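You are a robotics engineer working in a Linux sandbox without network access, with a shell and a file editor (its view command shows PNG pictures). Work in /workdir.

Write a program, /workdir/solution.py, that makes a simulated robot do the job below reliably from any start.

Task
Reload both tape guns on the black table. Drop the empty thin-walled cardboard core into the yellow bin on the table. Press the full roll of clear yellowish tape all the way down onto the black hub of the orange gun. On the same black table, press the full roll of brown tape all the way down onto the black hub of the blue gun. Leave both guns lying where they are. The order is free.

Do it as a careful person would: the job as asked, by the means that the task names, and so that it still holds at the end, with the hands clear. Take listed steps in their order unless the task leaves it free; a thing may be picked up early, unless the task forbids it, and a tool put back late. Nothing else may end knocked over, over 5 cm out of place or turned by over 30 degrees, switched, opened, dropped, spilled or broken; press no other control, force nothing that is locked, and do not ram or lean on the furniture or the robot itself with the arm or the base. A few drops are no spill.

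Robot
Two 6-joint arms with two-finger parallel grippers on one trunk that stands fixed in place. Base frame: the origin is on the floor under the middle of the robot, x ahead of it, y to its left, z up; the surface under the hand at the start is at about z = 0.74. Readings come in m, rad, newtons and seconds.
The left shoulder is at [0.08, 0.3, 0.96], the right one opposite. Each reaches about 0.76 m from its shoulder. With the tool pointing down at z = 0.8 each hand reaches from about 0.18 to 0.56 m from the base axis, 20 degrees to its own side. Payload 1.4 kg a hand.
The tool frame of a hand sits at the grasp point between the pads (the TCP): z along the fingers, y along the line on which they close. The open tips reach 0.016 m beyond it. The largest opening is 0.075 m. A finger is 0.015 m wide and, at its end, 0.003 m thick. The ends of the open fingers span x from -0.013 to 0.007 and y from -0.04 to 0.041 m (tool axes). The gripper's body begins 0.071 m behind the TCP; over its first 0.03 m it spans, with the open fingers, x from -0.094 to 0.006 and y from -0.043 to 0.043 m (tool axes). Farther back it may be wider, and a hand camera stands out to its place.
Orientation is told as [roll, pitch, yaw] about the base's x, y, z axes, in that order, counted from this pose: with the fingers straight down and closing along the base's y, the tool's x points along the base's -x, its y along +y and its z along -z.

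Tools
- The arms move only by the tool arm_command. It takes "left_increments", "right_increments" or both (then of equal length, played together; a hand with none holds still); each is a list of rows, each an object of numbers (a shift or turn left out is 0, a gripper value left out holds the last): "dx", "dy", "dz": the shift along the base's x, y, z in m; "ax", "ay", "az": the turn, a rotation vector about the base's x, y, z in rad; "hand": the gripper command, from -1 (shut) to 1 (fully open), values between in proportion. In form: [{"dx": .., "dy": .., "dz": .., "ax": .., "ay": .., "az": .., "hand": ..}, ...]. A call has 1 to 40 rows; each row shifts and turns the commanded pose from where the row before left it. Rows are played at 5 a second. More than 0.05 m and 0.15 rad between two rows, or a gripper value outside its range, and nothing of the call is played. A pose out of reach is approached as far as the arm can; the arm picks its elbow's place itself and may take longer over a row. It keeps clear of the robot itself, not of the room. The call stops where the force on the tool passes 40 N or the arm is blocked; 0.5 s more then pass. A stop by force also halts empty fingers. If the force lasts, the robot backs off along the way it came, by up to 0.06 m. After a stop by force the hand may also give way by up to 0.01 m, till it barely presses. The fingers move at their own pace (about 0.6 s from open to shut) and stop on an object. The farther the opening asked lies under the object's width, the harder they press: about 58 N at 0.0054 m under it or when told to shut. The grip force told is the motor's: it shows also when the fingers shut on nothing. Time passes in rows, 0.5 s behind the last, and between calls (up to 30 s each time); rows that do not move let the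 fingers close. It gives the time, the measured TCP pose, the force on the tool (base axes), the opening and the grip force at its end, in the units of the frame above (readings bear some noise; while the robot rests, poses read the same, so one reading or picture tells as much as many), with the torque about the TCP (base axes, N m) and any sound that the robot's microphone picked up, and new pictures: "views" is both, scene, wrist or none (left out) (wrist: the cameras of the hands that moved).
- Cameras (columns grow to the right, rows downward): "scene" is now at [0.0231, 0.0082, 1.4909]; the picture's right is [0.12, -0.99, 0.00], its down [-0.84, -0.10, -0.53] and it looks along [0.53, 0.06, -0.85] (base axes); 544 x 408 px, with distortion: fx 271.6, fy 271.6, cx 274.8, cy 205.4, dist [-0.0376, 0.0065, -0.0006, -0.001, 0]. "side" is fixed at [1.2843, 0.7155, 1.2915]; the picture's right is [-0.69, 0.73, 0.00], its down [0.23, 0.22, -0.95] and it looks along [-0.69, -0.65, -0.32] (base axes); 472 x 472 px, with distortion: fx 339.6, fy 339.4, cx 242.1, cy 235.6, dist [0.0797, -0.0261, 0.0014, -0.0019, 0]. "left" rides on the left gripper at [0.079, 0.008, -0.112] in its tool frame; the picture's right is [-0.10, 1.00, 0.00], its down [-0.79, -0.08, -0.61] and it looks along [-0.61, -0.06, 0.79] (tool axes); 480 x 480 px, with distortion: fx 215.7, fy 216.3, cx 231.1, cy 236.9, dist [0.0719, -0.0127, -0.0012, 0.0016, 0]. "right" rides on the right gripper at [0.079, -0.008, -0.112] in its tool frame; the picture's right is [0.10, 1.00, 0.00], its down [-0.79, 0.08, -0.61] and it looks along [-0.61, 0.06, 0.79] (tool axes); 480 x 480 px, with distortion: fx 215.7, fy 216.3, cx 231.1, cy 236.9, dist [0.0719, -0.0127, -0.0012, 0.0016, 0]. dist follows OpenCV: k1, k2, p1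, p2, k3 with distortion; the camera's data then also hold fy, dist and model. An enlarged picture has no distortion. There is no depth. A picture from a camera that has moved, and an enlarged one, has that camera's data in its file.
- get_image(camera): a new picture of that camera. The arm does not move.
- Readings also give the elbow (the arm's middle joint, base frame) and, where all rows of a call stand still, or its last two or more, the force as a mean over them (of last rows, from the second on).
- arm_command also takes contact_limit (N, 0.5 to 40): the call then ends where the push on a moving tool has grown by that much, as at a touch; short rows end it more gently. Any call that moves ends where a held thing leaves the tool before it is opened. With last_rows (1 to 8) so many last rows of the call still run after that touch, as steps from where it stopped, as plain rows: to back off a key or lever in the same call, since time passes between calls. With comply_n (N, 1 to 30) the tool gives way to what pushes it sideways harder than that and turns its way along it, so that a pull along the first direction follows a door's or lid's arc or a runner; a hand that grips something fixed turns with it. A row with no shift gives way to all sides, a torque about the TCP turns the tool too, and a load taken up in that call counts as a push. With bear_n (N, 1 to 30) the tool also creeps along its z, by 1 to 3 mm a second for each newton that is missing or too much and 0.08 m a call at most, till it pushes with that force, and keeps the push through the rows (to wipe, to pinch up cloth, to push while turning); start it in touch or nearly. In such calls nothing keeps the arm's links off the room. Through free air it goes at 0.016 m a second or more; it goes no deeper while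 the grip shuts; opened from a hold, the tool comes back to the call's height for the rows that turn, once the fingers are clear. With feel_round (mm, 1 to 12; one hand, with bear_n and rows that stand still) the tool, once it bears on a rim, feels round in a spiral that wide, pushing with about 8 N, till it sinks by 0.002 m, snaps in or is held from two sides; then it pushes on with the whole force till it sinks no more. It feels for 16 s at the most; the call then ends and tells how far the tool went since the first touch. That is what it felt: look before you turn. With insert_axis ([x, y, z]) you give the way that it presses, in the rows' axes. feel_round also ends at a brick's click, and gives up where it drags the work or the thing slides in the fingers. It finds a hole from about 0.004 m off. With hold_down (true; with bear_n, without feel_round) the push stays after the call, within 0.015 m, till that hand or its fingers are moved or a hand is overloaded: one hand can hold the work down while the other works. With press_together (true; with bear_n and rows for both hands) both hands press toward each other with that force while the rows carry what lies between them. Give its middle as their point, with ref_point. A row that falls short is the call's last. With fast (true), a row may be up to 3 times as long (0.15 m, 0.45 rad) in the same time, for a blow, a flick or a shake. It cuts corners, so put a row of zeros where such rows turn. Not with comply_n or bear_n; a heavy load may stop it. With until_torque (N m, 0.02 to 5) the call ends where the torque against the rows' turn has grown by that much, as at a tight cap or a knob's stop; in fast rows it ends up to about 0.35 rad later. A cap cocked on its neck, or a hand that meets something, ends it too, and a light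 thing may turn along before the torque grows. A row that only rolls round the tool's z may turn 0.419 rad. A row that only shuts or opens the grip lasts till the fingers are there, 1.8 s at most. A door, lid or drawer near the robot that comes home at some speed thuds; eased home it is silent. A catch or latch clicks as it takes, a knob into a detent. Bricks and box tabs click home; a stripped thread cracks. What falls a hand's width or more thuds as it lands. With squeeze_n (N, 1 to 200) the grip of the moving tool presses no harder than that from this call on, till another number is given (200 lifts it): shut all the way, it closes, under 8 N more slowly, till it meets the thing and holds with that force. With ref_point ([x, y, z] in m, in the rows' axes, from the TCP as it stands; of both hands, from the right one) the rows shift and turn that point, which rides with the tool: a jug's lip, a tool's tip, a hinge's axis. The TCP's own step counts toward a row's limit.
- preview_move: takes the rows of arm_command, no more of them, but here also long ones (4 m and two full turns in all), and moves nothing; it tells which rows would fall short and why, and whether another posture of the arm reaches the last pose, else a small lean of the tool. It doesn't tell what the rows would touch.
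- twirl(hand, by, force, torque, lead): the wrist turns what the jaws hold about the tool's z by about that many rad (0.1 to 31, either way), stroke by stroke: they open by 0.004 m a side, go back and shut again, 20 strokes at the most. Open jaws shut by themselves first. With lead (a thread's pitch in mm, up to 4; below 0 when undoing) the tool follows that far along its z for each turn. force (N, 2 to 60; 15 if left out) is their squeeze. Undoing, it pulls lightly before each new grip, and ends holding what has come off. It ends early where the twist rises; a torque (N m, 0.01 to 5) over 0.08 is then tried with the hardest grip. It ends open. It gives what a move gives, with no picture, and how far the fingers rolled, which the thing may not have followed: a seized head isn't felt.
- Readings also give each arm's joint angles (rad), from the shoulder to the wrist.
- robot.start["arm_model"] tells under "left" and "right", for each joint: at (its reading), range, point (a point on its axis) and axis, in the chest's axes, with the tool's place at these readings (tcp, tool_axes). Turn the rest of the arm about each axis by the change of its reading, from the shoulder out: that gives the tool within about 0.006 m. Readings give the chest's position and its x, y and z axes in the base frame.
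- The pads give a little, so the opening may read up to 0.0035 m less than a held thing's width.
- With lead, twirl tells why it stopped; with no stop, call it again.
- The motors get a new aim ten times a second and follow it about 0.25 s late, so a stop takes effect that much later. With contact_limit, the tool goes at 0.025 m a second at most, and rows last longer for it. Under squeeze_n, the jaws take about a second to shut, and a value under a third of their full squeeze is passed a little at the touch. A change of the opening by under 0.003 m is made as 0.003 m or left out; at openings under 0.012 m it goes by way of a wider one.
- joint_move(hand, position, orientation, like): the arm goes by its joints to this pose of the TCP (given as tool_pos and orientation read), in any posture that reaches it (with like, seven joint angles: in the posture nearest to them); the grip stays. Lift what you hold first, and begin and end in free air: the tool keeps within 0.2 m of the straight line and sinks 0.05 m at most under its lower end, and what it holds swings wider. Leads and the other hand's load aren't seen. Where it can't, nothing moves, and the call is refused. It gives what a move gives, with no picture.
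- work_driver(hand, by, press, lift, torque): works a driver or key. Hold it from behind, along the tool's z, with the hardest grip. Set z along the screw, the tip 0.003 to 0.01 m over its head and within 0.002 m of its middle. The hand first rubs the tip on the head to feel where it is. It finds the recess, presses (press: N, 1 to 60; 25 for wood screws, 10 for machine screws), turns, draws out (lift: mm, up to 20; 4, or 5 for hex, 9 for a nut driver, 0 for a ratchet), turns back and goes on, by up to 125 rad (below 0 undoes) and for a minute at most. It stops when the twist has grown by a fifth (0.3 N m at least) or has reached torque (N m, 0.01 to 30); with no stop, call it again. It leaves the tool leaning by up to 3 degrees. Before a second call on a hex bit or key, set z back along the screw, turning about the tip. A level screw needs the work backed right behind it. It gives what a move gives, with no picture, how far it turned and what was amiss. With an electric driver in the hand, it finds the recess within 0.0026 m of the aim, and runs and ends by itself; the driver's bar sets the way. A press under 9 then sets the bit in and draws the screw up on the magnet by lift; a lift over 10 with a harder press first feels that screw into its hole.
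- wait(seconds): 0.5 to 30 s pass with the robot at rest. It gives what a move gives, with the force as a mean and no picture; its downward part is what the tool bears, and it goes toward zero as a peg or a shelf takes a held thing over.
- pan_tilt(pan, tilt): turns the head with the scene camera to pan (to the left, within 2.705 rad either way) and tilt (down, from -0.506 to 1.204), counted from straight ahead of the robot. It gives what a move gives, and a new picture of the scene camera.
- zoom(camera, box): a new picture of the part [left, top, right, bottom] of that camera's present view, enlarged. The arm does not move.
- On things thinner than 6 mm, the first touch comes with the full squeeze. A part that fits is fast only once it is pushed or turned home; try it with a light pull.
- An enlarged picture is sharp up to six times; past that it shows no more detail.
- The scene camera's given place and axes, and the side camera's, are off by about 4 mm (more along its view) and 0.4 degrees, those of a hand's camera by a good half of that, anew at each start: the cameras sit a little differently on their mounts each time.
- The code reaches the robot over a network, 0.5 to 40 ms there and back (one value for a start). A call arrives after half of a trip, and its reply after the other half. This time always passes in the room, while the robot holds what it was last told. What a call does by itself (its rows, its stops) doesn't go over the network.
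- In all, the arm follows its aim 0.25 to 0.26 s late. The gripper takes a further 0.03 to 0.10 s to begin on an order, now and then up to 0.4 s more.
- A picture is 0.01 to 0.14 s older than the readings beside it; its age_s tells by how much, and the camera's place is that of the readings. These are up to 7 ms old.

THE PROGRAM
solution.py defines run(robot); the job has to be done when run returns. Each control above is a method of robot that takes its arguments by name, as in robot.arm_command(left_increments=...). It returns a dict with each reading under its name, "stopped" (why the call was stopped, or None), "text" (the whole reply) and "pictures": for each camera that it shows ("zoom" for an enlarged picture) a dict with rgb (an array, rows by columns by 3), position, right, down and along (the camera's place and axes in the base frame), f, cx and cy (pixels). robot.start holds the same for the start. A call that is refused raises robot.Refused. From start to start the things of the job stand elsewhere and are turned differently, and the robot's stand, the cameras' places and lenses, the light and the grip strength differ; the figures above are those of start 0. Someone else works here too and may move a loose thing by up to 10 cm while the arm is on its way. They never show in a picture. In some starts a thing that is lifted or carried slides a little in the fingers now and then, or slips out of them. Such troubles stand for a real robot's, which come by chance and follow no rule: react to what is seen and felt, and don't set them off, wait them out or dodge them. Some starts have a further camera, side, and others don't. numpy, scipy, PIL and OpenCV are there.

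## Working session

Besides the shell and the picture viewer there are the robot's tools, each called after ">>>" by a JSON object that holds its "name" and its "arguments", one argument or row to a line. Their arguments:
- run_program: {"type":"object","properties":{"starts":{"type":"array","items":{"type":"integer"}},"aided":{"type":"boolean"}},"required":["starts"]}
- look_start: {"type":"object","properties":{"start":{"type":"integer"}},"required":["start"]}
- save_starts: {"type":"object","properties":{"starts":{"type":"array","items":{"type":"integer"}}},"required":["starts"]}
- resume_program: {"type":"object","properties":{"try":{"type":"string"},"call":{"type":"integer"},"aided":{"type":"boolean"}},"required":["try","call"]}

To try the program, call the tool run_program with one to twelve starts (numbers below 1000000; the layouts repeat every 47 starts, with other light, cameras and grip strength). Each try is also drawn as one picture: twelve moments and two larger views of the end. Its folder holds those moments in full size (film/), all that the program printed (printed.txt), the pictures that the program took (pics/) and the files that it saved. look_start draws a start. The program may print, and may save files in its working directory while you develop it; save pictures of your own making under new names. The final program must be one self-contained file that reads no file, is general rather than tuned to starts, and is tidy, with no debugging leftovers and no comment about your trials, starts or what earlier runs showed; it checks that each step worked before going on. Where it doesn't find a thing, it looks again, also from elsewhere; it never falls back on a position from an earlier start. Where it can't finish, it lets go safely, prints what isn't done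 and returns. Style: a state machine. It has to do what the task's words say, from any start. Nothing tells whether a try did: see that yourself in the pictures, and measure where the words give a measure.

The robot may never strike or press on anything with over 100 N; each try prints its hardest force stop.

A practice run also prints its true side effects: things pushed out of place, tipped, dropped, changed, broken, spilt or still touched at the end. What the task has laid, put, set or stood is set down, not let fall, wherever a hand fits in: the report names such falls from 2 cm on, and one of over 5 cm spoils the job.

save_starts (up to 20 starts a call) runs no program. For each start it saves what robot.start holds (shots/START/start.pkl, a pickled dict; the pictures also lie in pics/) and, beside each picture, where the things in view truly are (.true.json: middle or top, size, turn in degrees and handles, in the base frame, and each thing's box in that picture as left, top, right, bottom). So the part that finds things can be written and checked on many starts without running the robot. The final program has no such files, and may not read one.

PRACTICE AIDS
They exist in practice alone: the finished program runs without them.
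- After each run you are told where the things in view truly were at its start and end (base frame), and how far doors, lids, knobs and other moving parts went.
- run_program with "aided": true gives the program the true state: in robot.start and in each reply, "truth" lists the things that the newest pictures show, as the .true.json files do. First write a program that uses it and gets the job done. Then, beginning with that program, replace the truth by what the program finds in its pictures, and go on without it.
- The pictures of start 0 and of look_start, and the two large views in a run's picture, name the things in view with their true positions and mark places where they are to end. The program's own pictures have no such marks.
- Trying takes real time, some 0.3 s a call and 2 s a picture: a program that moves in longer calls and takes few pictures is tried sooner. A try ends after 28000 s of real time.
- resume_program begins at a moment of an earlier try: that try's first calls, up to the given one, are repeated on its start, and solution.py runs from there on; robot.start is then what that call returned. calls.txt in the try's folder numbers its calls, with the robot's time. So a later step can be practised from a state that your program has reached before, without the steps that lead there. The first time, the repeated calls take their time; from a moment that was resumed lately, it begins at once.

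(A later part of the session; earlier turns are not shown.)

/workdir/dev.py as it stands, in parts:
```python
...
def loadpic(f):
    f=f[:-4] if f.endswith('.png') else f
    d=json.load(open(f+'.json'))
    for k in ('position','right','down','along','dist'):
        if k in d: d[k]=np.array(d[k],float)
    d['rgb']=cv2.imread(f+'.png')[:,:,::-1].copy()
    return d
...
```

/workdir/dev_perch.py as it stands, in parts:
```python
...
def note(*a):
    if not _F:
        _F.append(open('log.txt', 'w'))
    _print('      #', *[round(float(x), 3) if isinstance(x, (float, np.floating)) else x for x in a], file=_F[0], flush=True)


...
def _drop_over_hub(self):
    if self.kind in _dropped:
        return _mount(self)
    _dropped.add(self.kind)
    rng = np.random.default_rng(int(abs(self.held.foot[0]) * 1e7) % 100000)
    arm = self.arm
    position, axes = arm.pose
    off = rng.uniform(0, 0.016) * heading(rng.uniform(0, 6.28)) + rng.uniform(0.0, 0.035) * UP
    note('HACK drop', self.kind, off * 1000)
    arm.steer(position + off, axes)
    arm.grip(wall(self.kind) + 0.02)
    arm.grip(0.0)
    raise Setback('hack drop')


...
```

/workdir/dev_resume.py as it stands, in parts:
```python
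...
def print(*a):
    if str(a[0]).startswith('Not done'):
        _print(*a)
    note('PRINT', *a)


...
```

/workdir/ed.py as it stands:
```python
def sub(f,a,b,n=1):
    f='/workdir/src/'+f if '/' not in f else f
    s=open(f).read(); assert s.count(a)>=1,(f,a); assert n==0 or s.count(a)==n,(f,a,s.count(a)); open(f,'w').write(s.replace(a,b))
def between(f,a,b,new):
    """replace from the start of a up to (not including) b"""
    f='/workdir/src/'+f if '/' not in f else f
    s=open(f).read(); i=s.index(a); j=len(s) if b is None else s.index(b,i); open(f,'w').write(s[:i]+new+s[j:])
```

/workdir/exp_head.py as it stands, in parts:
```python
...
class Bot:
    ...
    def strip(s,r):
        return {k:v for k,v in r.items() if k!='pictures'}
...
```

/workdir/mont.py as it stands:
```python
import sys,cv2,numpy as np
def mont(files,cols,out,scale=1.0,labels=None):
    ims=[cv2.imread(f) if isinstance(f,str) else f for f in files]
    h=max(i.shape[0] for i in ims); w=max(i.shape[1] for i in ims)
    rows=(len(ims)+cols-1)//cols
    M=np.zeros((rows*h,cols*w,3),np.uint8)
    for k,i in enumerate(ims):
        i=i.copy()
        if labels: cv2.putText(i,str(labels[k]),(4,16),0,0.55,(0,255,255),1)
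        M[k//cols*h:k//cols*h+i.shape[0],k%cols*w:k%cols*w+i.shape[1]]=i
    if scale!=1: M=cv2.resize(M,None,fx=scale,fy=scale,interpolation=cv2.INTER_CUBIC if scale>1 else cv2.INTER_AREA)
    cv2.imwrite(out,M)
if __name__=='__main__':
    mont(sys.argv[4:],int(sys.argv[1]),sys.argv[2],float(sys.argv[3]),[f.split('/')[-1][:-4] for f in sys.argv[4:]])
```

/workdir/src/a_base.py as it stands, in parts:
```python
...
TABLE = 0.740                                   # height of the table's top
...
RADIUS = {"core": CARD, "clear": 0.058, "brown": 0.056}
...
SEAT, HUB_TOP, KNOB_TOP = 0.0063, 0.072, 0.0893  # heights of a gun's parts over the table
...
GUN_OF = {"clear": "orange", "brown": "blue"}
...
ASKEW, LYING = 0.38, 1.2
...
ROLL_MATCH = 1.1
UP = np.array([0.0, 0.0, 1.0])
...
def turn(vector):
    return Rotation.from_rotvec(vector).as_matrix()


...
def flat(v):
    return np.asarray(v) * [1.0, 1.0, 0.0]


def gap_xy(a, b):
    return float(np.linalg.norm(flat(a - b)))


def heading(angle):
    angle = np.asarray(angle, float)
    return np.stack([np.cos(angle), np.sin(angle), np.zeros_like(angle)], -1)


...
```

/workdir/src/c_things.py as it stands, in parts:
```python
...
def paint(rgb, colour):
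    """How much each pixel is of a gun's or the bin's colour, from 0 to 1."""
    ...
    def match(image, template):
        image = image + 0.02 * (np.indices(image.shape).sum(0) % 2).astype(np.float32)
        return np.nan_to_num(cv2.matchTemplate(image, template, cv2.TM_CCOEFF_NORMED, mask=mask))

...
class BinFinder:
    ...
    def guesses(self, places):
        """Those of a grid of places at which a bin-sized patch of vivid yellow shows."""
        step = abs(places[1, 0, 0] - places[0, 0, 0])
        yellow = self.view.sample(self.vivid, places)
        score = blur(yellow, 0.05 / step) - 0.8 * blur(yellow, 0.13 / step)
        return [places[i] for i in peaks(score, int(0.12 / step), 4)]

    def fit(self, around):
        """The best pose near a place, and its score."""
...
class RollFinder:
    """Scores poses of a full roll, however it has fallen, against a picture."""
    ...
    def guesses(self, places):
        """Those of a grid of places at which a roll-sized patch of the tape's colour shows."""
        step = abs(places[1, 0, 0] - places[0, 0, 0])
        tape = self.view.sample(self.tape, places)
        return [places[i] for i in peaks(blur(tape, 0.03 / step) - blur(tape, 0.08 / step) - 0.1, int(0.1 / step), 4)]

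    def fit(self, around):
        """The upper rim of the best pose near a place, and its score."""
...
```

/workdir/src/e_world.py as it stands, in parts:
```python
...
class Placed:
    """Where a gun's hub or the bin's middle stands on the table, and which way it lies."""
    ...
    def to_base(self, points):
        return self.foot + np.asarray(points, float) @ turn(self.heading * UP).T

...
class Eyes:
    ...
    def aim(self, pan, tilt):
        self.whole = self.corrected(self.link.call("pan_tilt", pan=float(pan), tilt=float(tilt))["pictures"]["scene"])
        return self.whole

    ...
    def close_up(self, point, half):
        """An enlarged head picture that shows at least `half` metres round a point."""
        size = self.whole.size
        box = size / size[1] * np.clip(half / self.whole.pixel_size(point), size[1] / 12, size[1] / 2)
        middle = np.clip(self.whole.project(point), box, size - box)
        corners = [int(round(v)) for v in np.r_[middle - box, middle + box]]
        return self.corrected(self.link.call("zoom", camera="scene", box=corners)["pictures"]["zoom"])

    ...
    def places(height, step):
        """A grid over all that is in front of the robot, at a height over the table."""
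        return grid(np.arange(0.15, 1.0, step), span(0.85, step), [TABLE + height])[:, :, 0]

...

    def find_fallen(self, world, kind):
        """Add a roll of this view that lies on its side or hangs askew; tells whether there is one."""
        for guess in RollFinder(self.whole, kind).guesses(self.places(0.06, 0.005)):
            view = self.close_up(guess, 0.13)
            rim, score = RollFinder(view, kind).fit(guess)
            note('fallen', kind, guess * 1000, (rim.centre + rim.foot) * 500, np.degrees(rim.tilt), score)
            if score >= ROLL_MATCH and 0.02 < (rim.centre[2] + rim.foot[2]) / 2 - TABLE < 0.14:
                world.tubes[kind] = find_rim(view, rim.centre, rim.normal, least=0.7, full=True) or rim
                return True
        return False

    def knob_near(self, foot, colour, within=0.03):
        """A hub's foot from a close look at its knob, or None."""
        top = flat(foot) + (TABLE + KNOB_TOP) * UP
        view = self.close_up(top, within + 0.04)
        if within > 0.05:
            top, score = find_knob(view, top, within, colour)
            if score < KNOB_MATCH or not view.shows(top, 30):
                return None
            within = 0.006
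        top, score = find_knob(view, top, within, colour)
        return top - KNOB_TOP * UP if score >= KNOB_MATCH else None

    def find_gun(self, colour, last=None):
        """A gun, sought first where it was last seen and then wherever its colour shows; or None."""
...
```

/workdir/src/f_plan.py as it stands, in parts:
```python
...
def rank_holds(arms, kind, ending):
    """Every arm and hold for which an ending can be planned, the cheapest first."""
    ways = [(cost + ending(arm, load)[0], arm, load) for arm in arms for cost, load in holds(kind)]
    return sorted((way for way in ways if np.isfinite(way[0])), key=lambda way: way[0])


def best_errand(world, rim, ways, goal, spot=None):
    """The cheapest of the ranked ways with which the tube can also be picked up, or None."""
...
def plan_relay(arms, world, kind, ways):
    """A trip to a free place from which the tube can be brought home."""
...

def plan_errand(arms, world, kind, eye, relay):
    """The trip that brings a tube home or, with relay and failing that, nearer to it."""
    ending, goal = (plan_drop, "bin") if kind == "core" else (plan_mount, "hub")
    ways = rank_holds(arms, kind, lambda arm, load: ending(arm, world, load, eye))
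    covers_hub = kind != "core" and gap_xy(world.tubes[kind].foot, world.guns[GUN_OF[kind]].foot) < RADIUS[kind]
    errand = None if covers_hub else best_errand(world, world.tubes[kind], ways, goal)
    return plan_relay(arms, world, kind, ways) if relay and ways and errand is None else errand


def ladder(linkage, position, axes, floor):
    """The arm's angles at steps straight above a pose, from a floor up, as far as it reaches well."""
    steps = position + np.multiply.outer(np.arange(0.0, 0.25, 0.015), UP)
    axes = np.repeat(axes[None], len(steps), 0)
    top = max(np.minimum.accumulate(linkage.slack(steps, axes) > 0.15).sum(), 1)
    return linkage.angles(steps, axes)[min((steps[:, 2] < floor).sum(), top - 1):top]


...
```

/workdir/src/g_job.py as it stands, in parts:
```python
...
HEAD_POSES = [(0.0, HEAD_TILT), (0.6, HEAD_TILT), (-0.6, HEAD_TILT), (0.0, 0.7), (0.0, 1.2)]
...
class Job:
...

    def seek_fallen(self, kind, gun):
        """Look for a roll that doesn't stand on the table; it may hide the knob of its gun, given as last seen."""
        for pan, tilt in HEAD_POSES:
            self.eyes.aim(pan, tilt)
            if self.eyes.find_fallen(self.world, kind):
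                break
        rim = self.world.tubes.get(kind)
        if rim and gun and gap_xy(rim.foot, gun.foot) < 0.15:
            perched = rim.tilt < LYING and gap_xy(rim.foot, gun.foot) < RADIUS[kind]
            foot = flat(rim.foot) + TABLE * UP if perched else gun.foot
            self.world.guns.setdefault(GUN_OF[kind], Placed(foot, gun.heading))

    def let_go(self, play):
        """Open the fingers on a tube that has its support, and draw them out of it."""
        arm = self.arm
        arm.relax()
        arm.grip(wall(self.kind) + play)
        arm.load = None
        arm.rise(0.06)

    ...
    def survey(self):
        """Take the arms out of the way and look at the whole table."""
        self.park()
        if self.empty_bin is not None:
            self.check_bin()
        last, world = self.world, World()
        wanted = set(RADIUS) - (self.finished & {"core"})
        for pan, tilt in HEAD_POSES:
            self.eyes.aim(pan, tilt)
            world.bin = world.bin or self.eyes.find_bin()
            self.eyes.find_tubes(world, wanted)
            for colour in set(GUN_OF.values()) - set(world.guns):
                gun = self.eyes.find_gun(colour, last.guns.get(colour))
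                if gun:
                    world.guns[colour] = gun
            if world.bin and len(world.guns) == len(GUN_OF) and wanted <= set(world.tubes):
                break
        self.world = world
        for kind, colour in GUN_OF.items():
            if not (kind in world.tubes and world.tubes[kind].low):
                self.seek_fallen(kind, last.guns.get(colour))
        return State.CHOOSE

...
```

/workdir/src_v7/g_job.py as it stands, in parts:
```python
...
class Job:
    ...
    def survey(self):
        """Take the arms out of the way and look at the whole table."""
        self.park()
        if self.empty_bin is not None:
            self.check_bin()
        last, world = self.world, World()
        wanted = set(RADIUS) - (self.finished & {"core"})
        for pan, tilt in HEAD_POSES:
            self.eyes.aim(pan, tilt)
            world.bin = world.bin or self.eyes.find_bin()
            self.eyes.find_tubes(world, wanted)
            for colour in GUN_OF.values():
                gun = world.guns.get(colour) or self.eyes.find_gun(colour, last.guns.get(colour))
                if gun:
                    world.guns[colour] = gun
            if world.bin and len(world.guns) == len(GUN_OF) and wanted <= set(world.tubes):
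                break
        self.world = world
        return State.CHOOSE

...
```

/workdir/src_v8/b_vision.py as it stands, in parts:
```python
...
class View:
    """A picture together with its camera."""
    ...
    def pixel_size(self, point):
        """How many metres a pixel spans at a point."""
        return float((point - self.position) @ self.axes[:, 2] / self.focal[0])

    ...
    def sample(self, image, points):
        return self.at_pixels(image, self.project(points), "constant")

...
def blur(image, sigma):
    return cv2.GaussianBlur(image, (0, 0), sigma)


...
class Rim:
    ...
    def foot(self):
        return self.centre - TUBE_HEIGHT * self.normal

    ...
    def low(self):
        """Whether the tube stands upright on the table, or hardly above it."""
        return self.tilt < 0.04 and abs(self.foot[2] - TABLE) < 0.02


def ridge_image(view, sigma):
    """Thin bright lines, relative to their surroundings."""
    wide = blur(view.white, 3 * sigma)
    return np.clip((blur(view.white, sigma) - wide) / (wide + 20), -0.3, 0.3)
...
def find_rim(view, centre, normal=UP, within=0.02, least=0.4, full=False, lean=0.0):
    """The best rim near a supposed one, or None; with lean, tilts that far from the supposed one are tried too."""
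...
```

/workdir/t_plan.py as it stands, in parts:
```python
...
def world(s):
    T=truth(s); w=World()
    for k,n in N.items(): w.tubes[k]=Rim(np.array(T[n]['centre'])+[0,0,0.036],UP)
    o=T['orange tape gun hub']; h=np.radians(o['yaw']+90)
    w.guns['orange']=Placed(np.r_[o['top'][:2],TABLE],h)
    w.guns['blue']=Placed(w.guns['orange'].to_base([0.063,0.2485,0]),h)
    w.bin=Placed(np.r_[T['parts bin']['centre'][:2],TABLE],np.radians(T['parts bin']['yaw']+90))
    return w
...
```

```bash
cd /workdir && grep -n "jams" runs/031_start13/log.txt | head -1; awk '/HACK drop brown/{f=1} f' runs/031_start13/log.txt | sed 's/^ *# *//' | awk '/===== ALIGN/{g=1} g' | grep -v "^cpu\|zoom\|get_image\|^way" | cut -c1-190 | head -75
```

```text
453:      # SETBACK the roll jams on top of the hub
===== ALIGN brown
213 arm_command l n10 t265.0 pos[0.5508, 0.2064, 0.9359] gap 0.0208 F[1.1, 0.1, -1.6]
TRUE brown [0.548, 0.16, 0.91] t3 yNone
new paint blue 30 201
load [-11.6 -45.5  -5.5] [-24.    1.8 -52. ] depth 25.958 0.605
align [-14.3   4.1 134.4] [3.  1.4] 0.789
217 arm_command l n3 t266.4 pos[0.5604, 0.2002, 0.9261] gap 0.0208 F[0.4, 0.4, -1.8]
TRUE brown [0.558, 0.155, 0.899] t1 yNone
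align [ -3.3  -1.2 123.1] [0.7 0.2] 0.762
219 arm_command l n3 t267.7 pos[0.562, 0.2008, 0.9105] gap 0.0208 F[1.7, -0.9, -2.3]
TRUE brown [0.56, 0.155, 0.883] t1 yNone
align [ -2.2  -1.3 107.8] [0.5 0.1] 0.78
221 arm_command l n2 t268.7 pos[0.5624, 0.2015, 0.8978] gap 0.0208 F[1.3, 1.1, -1.8]
TRUE brown [0.56, 0.155, 0.87] t0 yNone
align [-1.8 -0.4 94.8] [ 0.3 -0. ] 0.803
223 arm_command l n2 t269.8 pos[0.5652, 0.2015, 0.8928] gap 0.0208 F[0.6, -0.3, -2.5]
TRUE brown [0.563, 0.155, 0.865] t0 yNone
align [ 1.6 -1.2 90.3] [-0.5  0.1] 0.744
===== MOUNT brown
225 arm_command l n3 t271.0 pos[0.5686, 0.1995, 0.8866] gap 0.0208 F[2.7, -0.7, 2.6]
TRUE brown [0.567, 0.153, 0.86] t2 yNone | Bhub [0.546, 0.222, 0.746] tNone y-90.0
226 arm_command l n3 t272.1 pos[0.5685, 0.1989, 0.8849] gap 0.0208 F[4.4, 0.2, 3.9]
TRUE brown [0.567, 0.153, 0.859] t3 yNone | Bhub [0.546, 0.221, 0.746] tNone y-90.0
227 arm_command l n3 t273.2 pos[0.5683, 0.1993, 0.8838] gap 0.0208 F[-2.6, 0.9, 2.7]
228 arm_command l n3 t274.3 pos[0.5684, 0.199, 0.8829] gap 0.0208 F[-4.9, 2.7, 5.6]
TRUE brown [0.568, 0.152, 0.859] t3 yNone
229 arm_command l n3 t275.4 pos[0.5686, 0.199, 0.8824] gap 0.0208 F[0.2, 0.7, 9.4]
TRUE Bhub [0.546, 0.221, 0.747] tNone y-89.0
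230 arm_command l n3 t276.6 pos[0.5703, 0.1984, 0.8813] gap 0.0208 F[-3.3, 1.9, 9.5]
TRUE brown [0.57, 0.152, 0.859] t3 yNone | Bhub [0.546, 0.221, 0.746] tNone y-89.0
231 arm_command l n3 t277.7 pos[0.5701, 0.1986, 0.8803] gap 0.0208 F[-0.1, 2.1, 13.6]
TRUE brown [0.57, 0.152, 0.859] t4 yNone
232 arm_command l n3 t278.8 pos[0.5699, 0.1986, 0.8793] gap 0.0208 F[-1.8, 1.8, 15.5]
TRUE brown [0.57, 0.152, 0.858] t4 yNone | Bhub [0.546, 0.221, 0.747] tNone y-89.0
233 arm_command l n3 t279.9 pos[0.5695, 0.1992, 0.8768] gap 0.0208 F[-2.6, 1.3, 17.7]
TRUE brown [0.57, 0.152, 0.858] t5 yNone | Bhub [0.546, 0.22, 0.747] tNone y-89.0
mount left 48.359
SETBACK the roll jams on top of the hub
PRINT Setback in MOUNT: the roll jams on top of the hub.
===== RECOVER brown
235 arm_command l n5 t281.5 pos[0.57, 0.1994, 0.8806] gap 0.0208 F[-3.9, 1.4, 0.0]
TRUE brown [0.57, 0.152, 0.857] t6 yNone | Bhub [0.546, 0.22, 0.746] tNone y-89.0
236 arm_command l n2 t282.4 pos[0.5651, 0.2005, 0.8819] gap 0.0208 F[-5.6, 2.7, -1.9]
TRUE brown [0.565, 0.153, 0.858] t5 yNone
237 arm_command l n3 t283.5 pos[0.5615, 0.2029, 0.8878] gap 0.0208 F[-3.1, 0.5, -3.7]
TRUE brown [0.56, 0.156, 0.863] t3 yNone | Bhub [0.546, 0.22, 0.747] tNone y-89.0
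238 arm_command l n4 t284.8 pos[0.572, 0.2004, 0.9255] gap 0.0208 F[-2.4, 0.9, -5.4]
TRUE brown [0.572, 0.153, 0.9] t4 yNone
===== STAND brown
239 arm_command l n12 t287.9 pos[0.5419, 0.2702, 0.8495] gap 0.0208 F[0.5, 0.6, -0.2]
TRUE brown [0.548, 0.221, 0.826] t5 yNone | Bhub [0.546, 0.219, 0.746] tNone y-88.0
240 arm_command l n2 t288.8 pos[0.5423, 0.2702, 0.8444] gap 0.0208 F[-5.8, 0.5, -0.7]
TRUE brown [0.548, 0.221, 0.821] t5 yNone
241 arm_command l n3 t289.9 pos[0.5426, 0.2695, 0.8378] gap 0.0208 F[-1.4, 0.0, 1.3]
TRUE brown [0.548, 0.221, 0.815] t5 yNone | Bhub [0.547, 0.219, 0.746] tNone y-88.0
242 arm_command l n3 t291.0 pos[0.5439, 0.2694, 0.8305] gap 0.0208 F[0.2, -0.4, 2.9]
TRUE brown [0.55, 0.22, 0.808] t5 yNone | Bhub [0.549, 0.219, 0.746] tNone y-88.0
243 arm_command l n3 t292.1 pos[0.548, 0.2691, 0.8261] gap 0.0208 F[0.5, -0.4, 4.5]
TRUE brown [0.554, 0.219, 0.804] t5 yNone | Bhub [0.553, 0.218, 0.746] tNone y-88.0
244 arm_command l n3 t293.2 pos[0.5479, 0.2692, 0.8251] gap 0.0208 F[0.2, -0.1, 6.7]
245 arm_command l n3 t294.3 pos[0.5475, 0.2686, 0.8229] gap 0.0208 F[-3.1, -0.5, 8.0]
TRUE brown [0.554, 0.219, 0.802] t5 yNone
246 arm_command l n3 t295.4 pos[0.5475, 0.269, 0.8217] gap 0.0208 F[-3.2, -0.9, 10.4]
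TRUE brown [0.554, 0.219, 0.801] t5 yNone | Bhub [0.554, 0.218, 0.746] tNone y-88.0
247 arm_command l n3 t296.6 pos[0.5481, 0.2685, 0.8237] gap 0.0208 F[0.9, -0.4, 1.1]
TRUE Bhub [0.554, 0.218, 0.747] tNone y-88.0
248 arm_command l n4 t298.1 pos[0.5481, 0.2704, 0.8237] gap 0.0436 F[4.2, -0.2, 0.6]
TRUE brown [0.555, 0.213, 0.798] t0 yNone | Bhub [0.555, 0.212, 0.746] tNone y-86.0
249 arm_command l n2 t299.0 pos[0.548, 0.2703, 0.8242] gap 0.0436 F[2.3, -0.1, -3.0]
250 arm_command l n3 t300.1 pos[0.5452, 0.27, 0.8443] gap 0.0436 F[-2.4, 0.9, -1.7]
TRUE brown [0.55, 0.213, 0.782] t0 yNone | Bhub [0.549, 0.212, 0.746] tNone y-85.0
251 arm_command l n4 t301.4 pos[0.5477, 0.2692, 0.8811] gap 0.0436 F[-0.9, -0.8, -1.4]
===== SURVEY brown
252 arm_command l n23 t306.5 pos[0.0907, 0.5598, 0.9743] gap 0.0436 F[1.2, 4.0, 1.7]
253 pan_tilt {'pan': 0.0, 'tilt': 0.95}
```

```bash
cd /workdir && awk '/HACK drop brown/{f=1} f' runs/031_start13/log.txt | sed 's/^ *# *//' | awk '/===== ALIGN/{exit} 1' | grep -v "^cpu\|get_image\|^way" | cut -c1-330 | head -60; ls runs/031_start13/pics | wc -l
```

```text
HACK drop brown [-7.1 -5.3 20.7]
156 arm_command l n3 t182.9 pos[0.5429, 0.2613, 0.891] gap 0.0188 F[-0.4, 0.8, -5.9]
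TRUE brown [0.549, 0.217, 0.86] t2 yNone
157 arm_command l n4 t184.4 pos[0.5523, 0.258, 0.9094] gap 0.0380 F[2.1, 0.4, -1.1]
TRUE brown [0.546, 0.223, 0.831] t21 yNone | Bhub [0.562, 0.221, 0.746] tNone y-91.0
158 arm_command l n4 t185.9 pos[0.5531, 0.2579, 0.9105] gap 0.0000 F[-0.5, 0.8, -2.2]
PRINT Setback in MOUNT: hack drop.
===== RECOVER brown
159 arm_command l n2 t186.8 pos[0.5525, 0.2575, 0.9099] gap 0.0000 F[-2.6, 0.7, -1.3]
160 arm_command l n4 t188.5 pos[0.5526, 0.2574, 0.9096] gap 0.0432 F[2.0, -0.3, 0.6]
161 arm_command l n2 t189.4 pos[0.5507, 0.2576, 0.9137] gap 0.0432 F[-2.1, 0.3, -2.4]
162 arm_command l n3 t190.6 pos[0.5537, 0.2576, 0.9288] gap 0.0432 F[-1.2, 0.0, -1.7]
163 arm_command l n4 t191.9 pos[0.5545, 0.257, 0.9761] gap 0.0432 F[-2.3, 0.6, -1.7]
===== SURVEY brown
164 arm_command l n21 t196.6 pos[0.0917, 0.5575, 0.9744] gap 0.0432 F[1.4, 3.7, 0.9]
165 pan_tilt {'pan': 0.0, 'tilt': 0.95}
166 zoom scene
167 zoom scene
168 zoom scene
169 zoom scene
170 zoom scene
171 zoom scene
172 zoom scene
173 zoom scene
174 zoom scene
175 pan_tilt {'pan': 0.0, 'tilt': 0.95}
176 zoom scene
fallen brown [ 540. -115.  800.] [501.5 -75.4 835.7] 71.108 0.84
177 zoom scene
fallen brown [ 780. -270.  800.] [ 805.9 -279.8  796.5] 58.461 0.909
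178 zoom scene
fallen brown [635. -15. 800.] [641.2 -48.2 810.1] 87.441 0.645
179 zoom scene
fallen brown [950. 850. 800.] [859.7 745.2 902.3] 89.1 0.82
180 pan_tilt {'pan': 0.6, 'tilt': 0.95}
181 zoom scene
fallen brown [ 540. -115.  800.] [524.1 -83.4 808.3] 70.914 0.86
182 zoom scene
fallen brown [900. 850. 800.] [830.2 743.9 845.7] 86.641 0.707
183 zoom scene
fallen brown [ 775. -275.  800.] [ 833.1 -294.5  772.4] 59.561 0.942
184 zoom scene
fallen brown [635. -15. 800.] [629.6 -46.5 826.9] 89.738 0.648
185 pan_tilt {'pan': -0.6, 'tilt': 0.95}
186 zoom scene
fallen brown [ 540. -110.  800.] [497.9 -78.4 847.9] 64.808 0.839
187 zoom scene
fallen brown [ 775. -275.  800.] [ 797.3 -275.3  805.3] 57.563 0.833
188 zoom scene
fallen brown [640. -15. 800.] [615.3 -48.5 843.4] 87.65 0.7
189 zoom scene
fallen brown [ 900. -395.  800.] [ 950.7 -401.2  763.7] 26.168 0.608
190 pan_tilt {'pan': 0.0, 'tilt': 0.7}
191 zoom scene
fallen brown [ 540. -115.  800.] [523.7 -82.1 810.4] 71.931 0.921
192 zoom scene
fallen brown [ 775. -270.  800.] [ 813.1 -282.4  789.3] 60.891 0.895
193 zoom scene
fallen brown [635. -15. 800.] [604.5 -48.2 852.6] 84.51 0.666
194 zoom scene
284
```

```bash
cd /workdir && awk '/HACK drop brown/{f=1} f' runs/031_start13/log.txt | sed 's/^ *# *//' | awk '/===== ALIGN/{exit} 1' | grep "world\|TRUE\|bias" | cut -c1-400 | head; python3 - <<'E'
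import glob,cv2,re
from mont import mont
# picture index of call 165
L=[l.strip()[2:].strip() for l in open('runs/031_start13/log.txt')]
pics=[f for f in sorted(glob.glob('runs/031_start13/pics/*.png'))]
z=[f for f in pics if 'zoom' in f]; calls=[int(l.split()[0]) for l in L if re.match(r'\d+ zoom',l)]
m=dict(zip(calls,z[len(z)-len(calls):]))
fs=[m[c] for c in range(166,175)]
print(fs)
mont(fs,3,'v/odd5.png',0.6,[f[-12:] for f in fs])
E
```

```text
TRUE brown [0.549, 0.217, 0.86] t2 yNone
TRUE brown [0.546, 0.223, 0.831] t21 yNone | Bhub [0.562, 0.221, 0.746] tNone y-91.0
world {'core': ([827.6, -308.5, 814.5], np.float64(0.2)), 'clear': ([493.4, -28.2, 819.6], np.float64(0.2)), 'brown': ([536.9, 228.1, 858.7], np.float64(17.6))} {'orange': [494.0, -28.5], 'blue': [558.0, 154.5]} ([0.811, -0.325], 320)
bias [-7.5 -5.6  4.6] [ 4.3 -5.3  1.7] 0.834
bias [3.  0.1 1.1] [ 4.8 -5.2  1.8] 0.71
bias [3.5 0.9 1.1] [ 4.8 -5.1  1.9] 0.552
TRUE brown [0.545, 0.223, 0.831] t22 yNone | Bhub [0.561, 0.221, 0.746] tNone y-90.0
TRUE brown [0.533, 0.224, 0.834] t18 yNone | Bhub [0.547, 0.221, 0.746] tNone y-90.0
TRUE brown [0.537, 0.224, 0.866] t19 yNone | Bhub [0.546, 0.222, 0.747] tNone y-90.0
['runs/031_start13/pics/187_zoom.png', 'runs/031_start13/pics/188_zoom.png', 'runs/031_start13/pics/189_zoom.png', 'runs/031_start13/pics/190_zoom.png', 'runs/031_start13/pics/191_zoom.png', 'runs/031_start13/pics/192_zoom.png', 'runs/031_start13/pics/193_zoom.png', 'runs/031_start13/pics/194_zoom.png', 'runs/031_start13/pics/195_zoom.png']
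```

View /workdir/v/odd5.png

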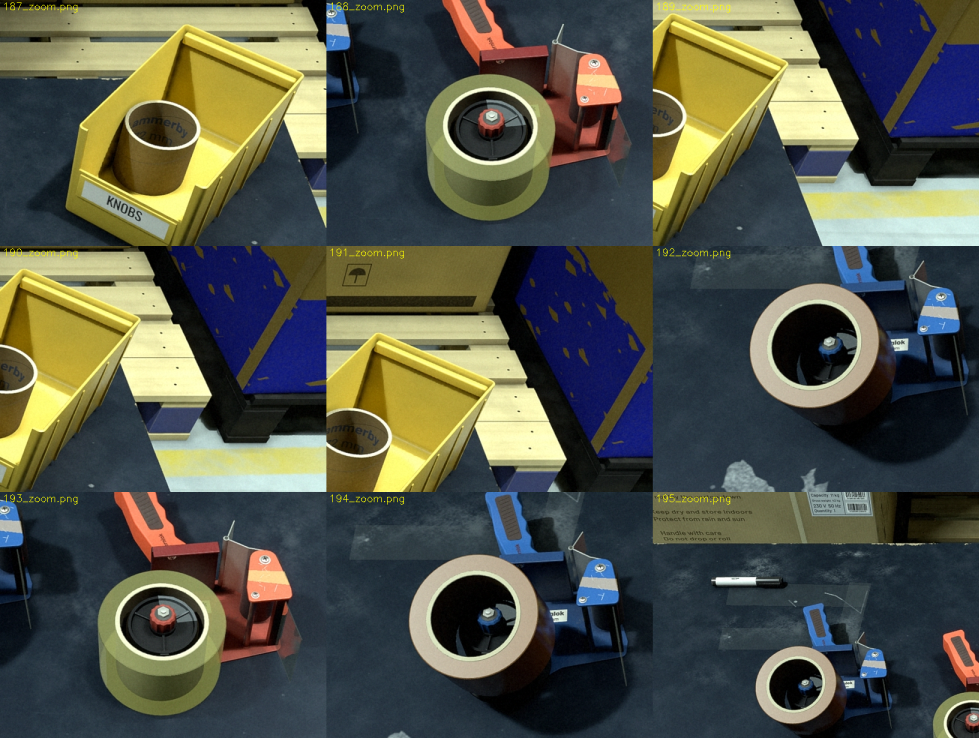

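```bash
cd /workdir && cat > /tmp/d.py <<'E'
import sys; sys.path.insert(0,'/workdir')
from t_plan import *
from dev import loadpic
import glob
def score(view,hub,colour):
    handle = [(x, 0.27 * x - 0.027 + side, 0.055) for x in np.linspace(0.11, 0.2, 7) for side in (-0.013, 0.013)]
    head = [(x, y, 0.082) for x in (0.025, 0.035, 0.06, 0.07) for y in (-0.092, -0.108)]
    plate = [(x, y, 0.003) for x in (0.03, 0.05) for y in (-0.05, -0.07)]
    parts = np.array(handle + head + plate)
    painted = blur(paint(view.rgb, colour), 0.004 / view.pixel_size(hub))
    return max(view.sample(painted, hub + parts @ turn(a * UP).T).mean() for a in np.radians(np.arange(0.0, 360.0, 2.0)))
out={}
for d in sorted(glob.glob('runs/0[12][0-9]_start*')):
    if int(d[5:8])<19 or int(d[5:8])>23: continue
    s=int(d.split('start')[1]); w=world(s)
    f=sorted(glob.glob(d+'/pics/*scene.png'))
    v=View(loadpic(f[1]))
    for c,g in w.guns.items():
        out.setdefault(c+' true',[]).append(score(v,g.foot,c))
        for n,o in (('label',(-0.004,-0.066)),('screw1',(0.062,-0.099)),('screw2',(0.03,-0.105))):
            out.setdefault(c+' '+n,[]).append(score(v,g.to_base([*o,0]),c))
for k,a in out.items(): print(k,len(a),np.quantile(a,[0,.1,.5,.9,1]))
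E
python3 /tmp/d.py
```

```text
orange true 51 [0.811 0.879 0.924 0.956 0.972]
orange label 51 [0.512 0.565 0.615 0.639 0.66 ]
orange screw1 51 [0.338 0.374 0.431 0.479 0.508]
orange screw2 51 [0.359 0.449 0.51  0.553 0.586]
blue true 51 [0.336 0.459 0.59  0.702 0.818]
blue label 51 [0.174 0.226 0.293 0.377 0.505]
blue screw1 51 [0.083 0.144 0.192 0.299 0.384]
blue screw2 51 [0.131 0.197 0.237 0.334 0.451]
```

```bash
cd /workdir && cat > /tmp/e.py <<'E'
import sys; sys.path.insert(0,'/workdir')
from ed import sub, between
sub('b_vision.py','''abs(self.foot[2] - TABLE) < 0.02
''','''abs(self.foot[2] - TABLE) < 0.02

    def crowds(self, gun):
        """Whether the tube is perched or has fallen so near to a gun's hub that it may hide or shift it."""
        return not self.low and gap_xy(self.foot, gun.foot) < 0.15
''')
between('e_world.py','    def find_fallen','    def knob_near','''    def find_fallen(self, world, kind, gun):
        """Add a roll of this view that hangs askew on its gun's hub or lies on its side."""
        for guess in [gun.foot + KNOB_TOP * UP, *RollFinder(self.whole, kind).guesses(self.places(0.06, 0.005))]:
            view = self.close_up(guess, 0.13)
            rim, score = RollFinder(view, kind).fit(guess)
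            note('fallen', kind, guess * 1000, (rim.centre + rim.foot) * 500, np.degrees(rim.tilt), score)
            if score >= ROLL_MATCH and 0.02 < (rim.centre[2] + rim.foot[2]) / 2 - TABLE < 0.14:
                world.tubes[kind] = find_rim(view, rim.centre, rim.normal, least=0.7, full=True) or rim
                return

''')
sub('c_things.py','int(0.1 / step), 4)]','int(0.1 / step), 5)]')
between('f_plan.py','def plan_errand','def ladder','''def plan_errand(arms, world, kind, eye, relay):
    """The trip that brings a tube home or, with relay and failing that, nearer to it.

    A roll that crowds its hub is first stood on the table, so that the hub can be seen afresh.
    """
    rim, gun = world.tubes[kind], world.guns.get(GUN_OF.get(kind))
    ending, goal = (plan_mount, "hub") if gun else (plan_drop, "bin")
    ways = rank_holds(arms, kind, lambda arm, load: ending(arm, world, load, eye))
    errand = best_errand(world, rim, ways, goal)
    if ways and ((relay and errand is None) or (gun and rim.crowds(gun))):
        return plan_relay(arms, world, kind, ways) or errand
    return errand


''')
between('g_job.py','    def seek_fallen','    def let_go','''    def seek_fallen(self, kind, gun):
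        """Look on for a roll that wasn't found standing. It may hide the knob of its gun, given as last seen."""
        world = self.world
        for pan, tilt in HEAD_POSES:
            if kind not in world.tubes:
                self.eyes.aim(pan, tilt)
                self.eyes.find_fallen(world, kind, gun)
        rim, found = world.tubes.get(kind), world.guns.get(GUN_OF[kind])
        if rim is None or not rim.crowds(gun):
            return
        if found is None or min(gap_xy(found.foot, rim.foot), gap_xy(found.foot, gun.foot)) > 0.035:
            perched = rim.tilt < LYING and gap_xy(rim.foot, gun.foot) < RADIUS[kind]
            world.guns[GUN_OF[kind]] = Placed(flat(rim.foot) + TABLE * UP, gun.heading) if perched else gun

''')
sub('g_job.py','''            if not (kind in world.tubes and world.tubes[kind].low):
                self.seek_fallen(kind, last.guns.get(colour))
''','''            gun = last.guns.get(colour) or world.guns.get(colour)
            if gun:
                self.seek_fallen(kind, gun)
''')
sub('g_job.py','''            for colour in set(GUN_OF.values()) - set(world.guns):
                gun = self.eyes.find_gun(''','''            for colour in GUN_OF.values():
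                gun = world.guns.get(colour) or self.eyes.find_gun(''')
sub('/workdir/dev_perch.py','rng.uniform(0, 0.016) * heading(rng.uniform(0, 6.28)) + rng.uniform(0.0, 0.035) * UP','rng.uniform(0.008, 0.018) * heading(rng.uniform(0, 6.28)) + rng.uniform(0.012, 0.035) * UP')
E
python3 /tmp/e.py && python3 build.py dev_perch.py && python3 -c "import solution"
cat > fin.py <<'E'
import sys,glob,re
E
```

```text
(no output)
```

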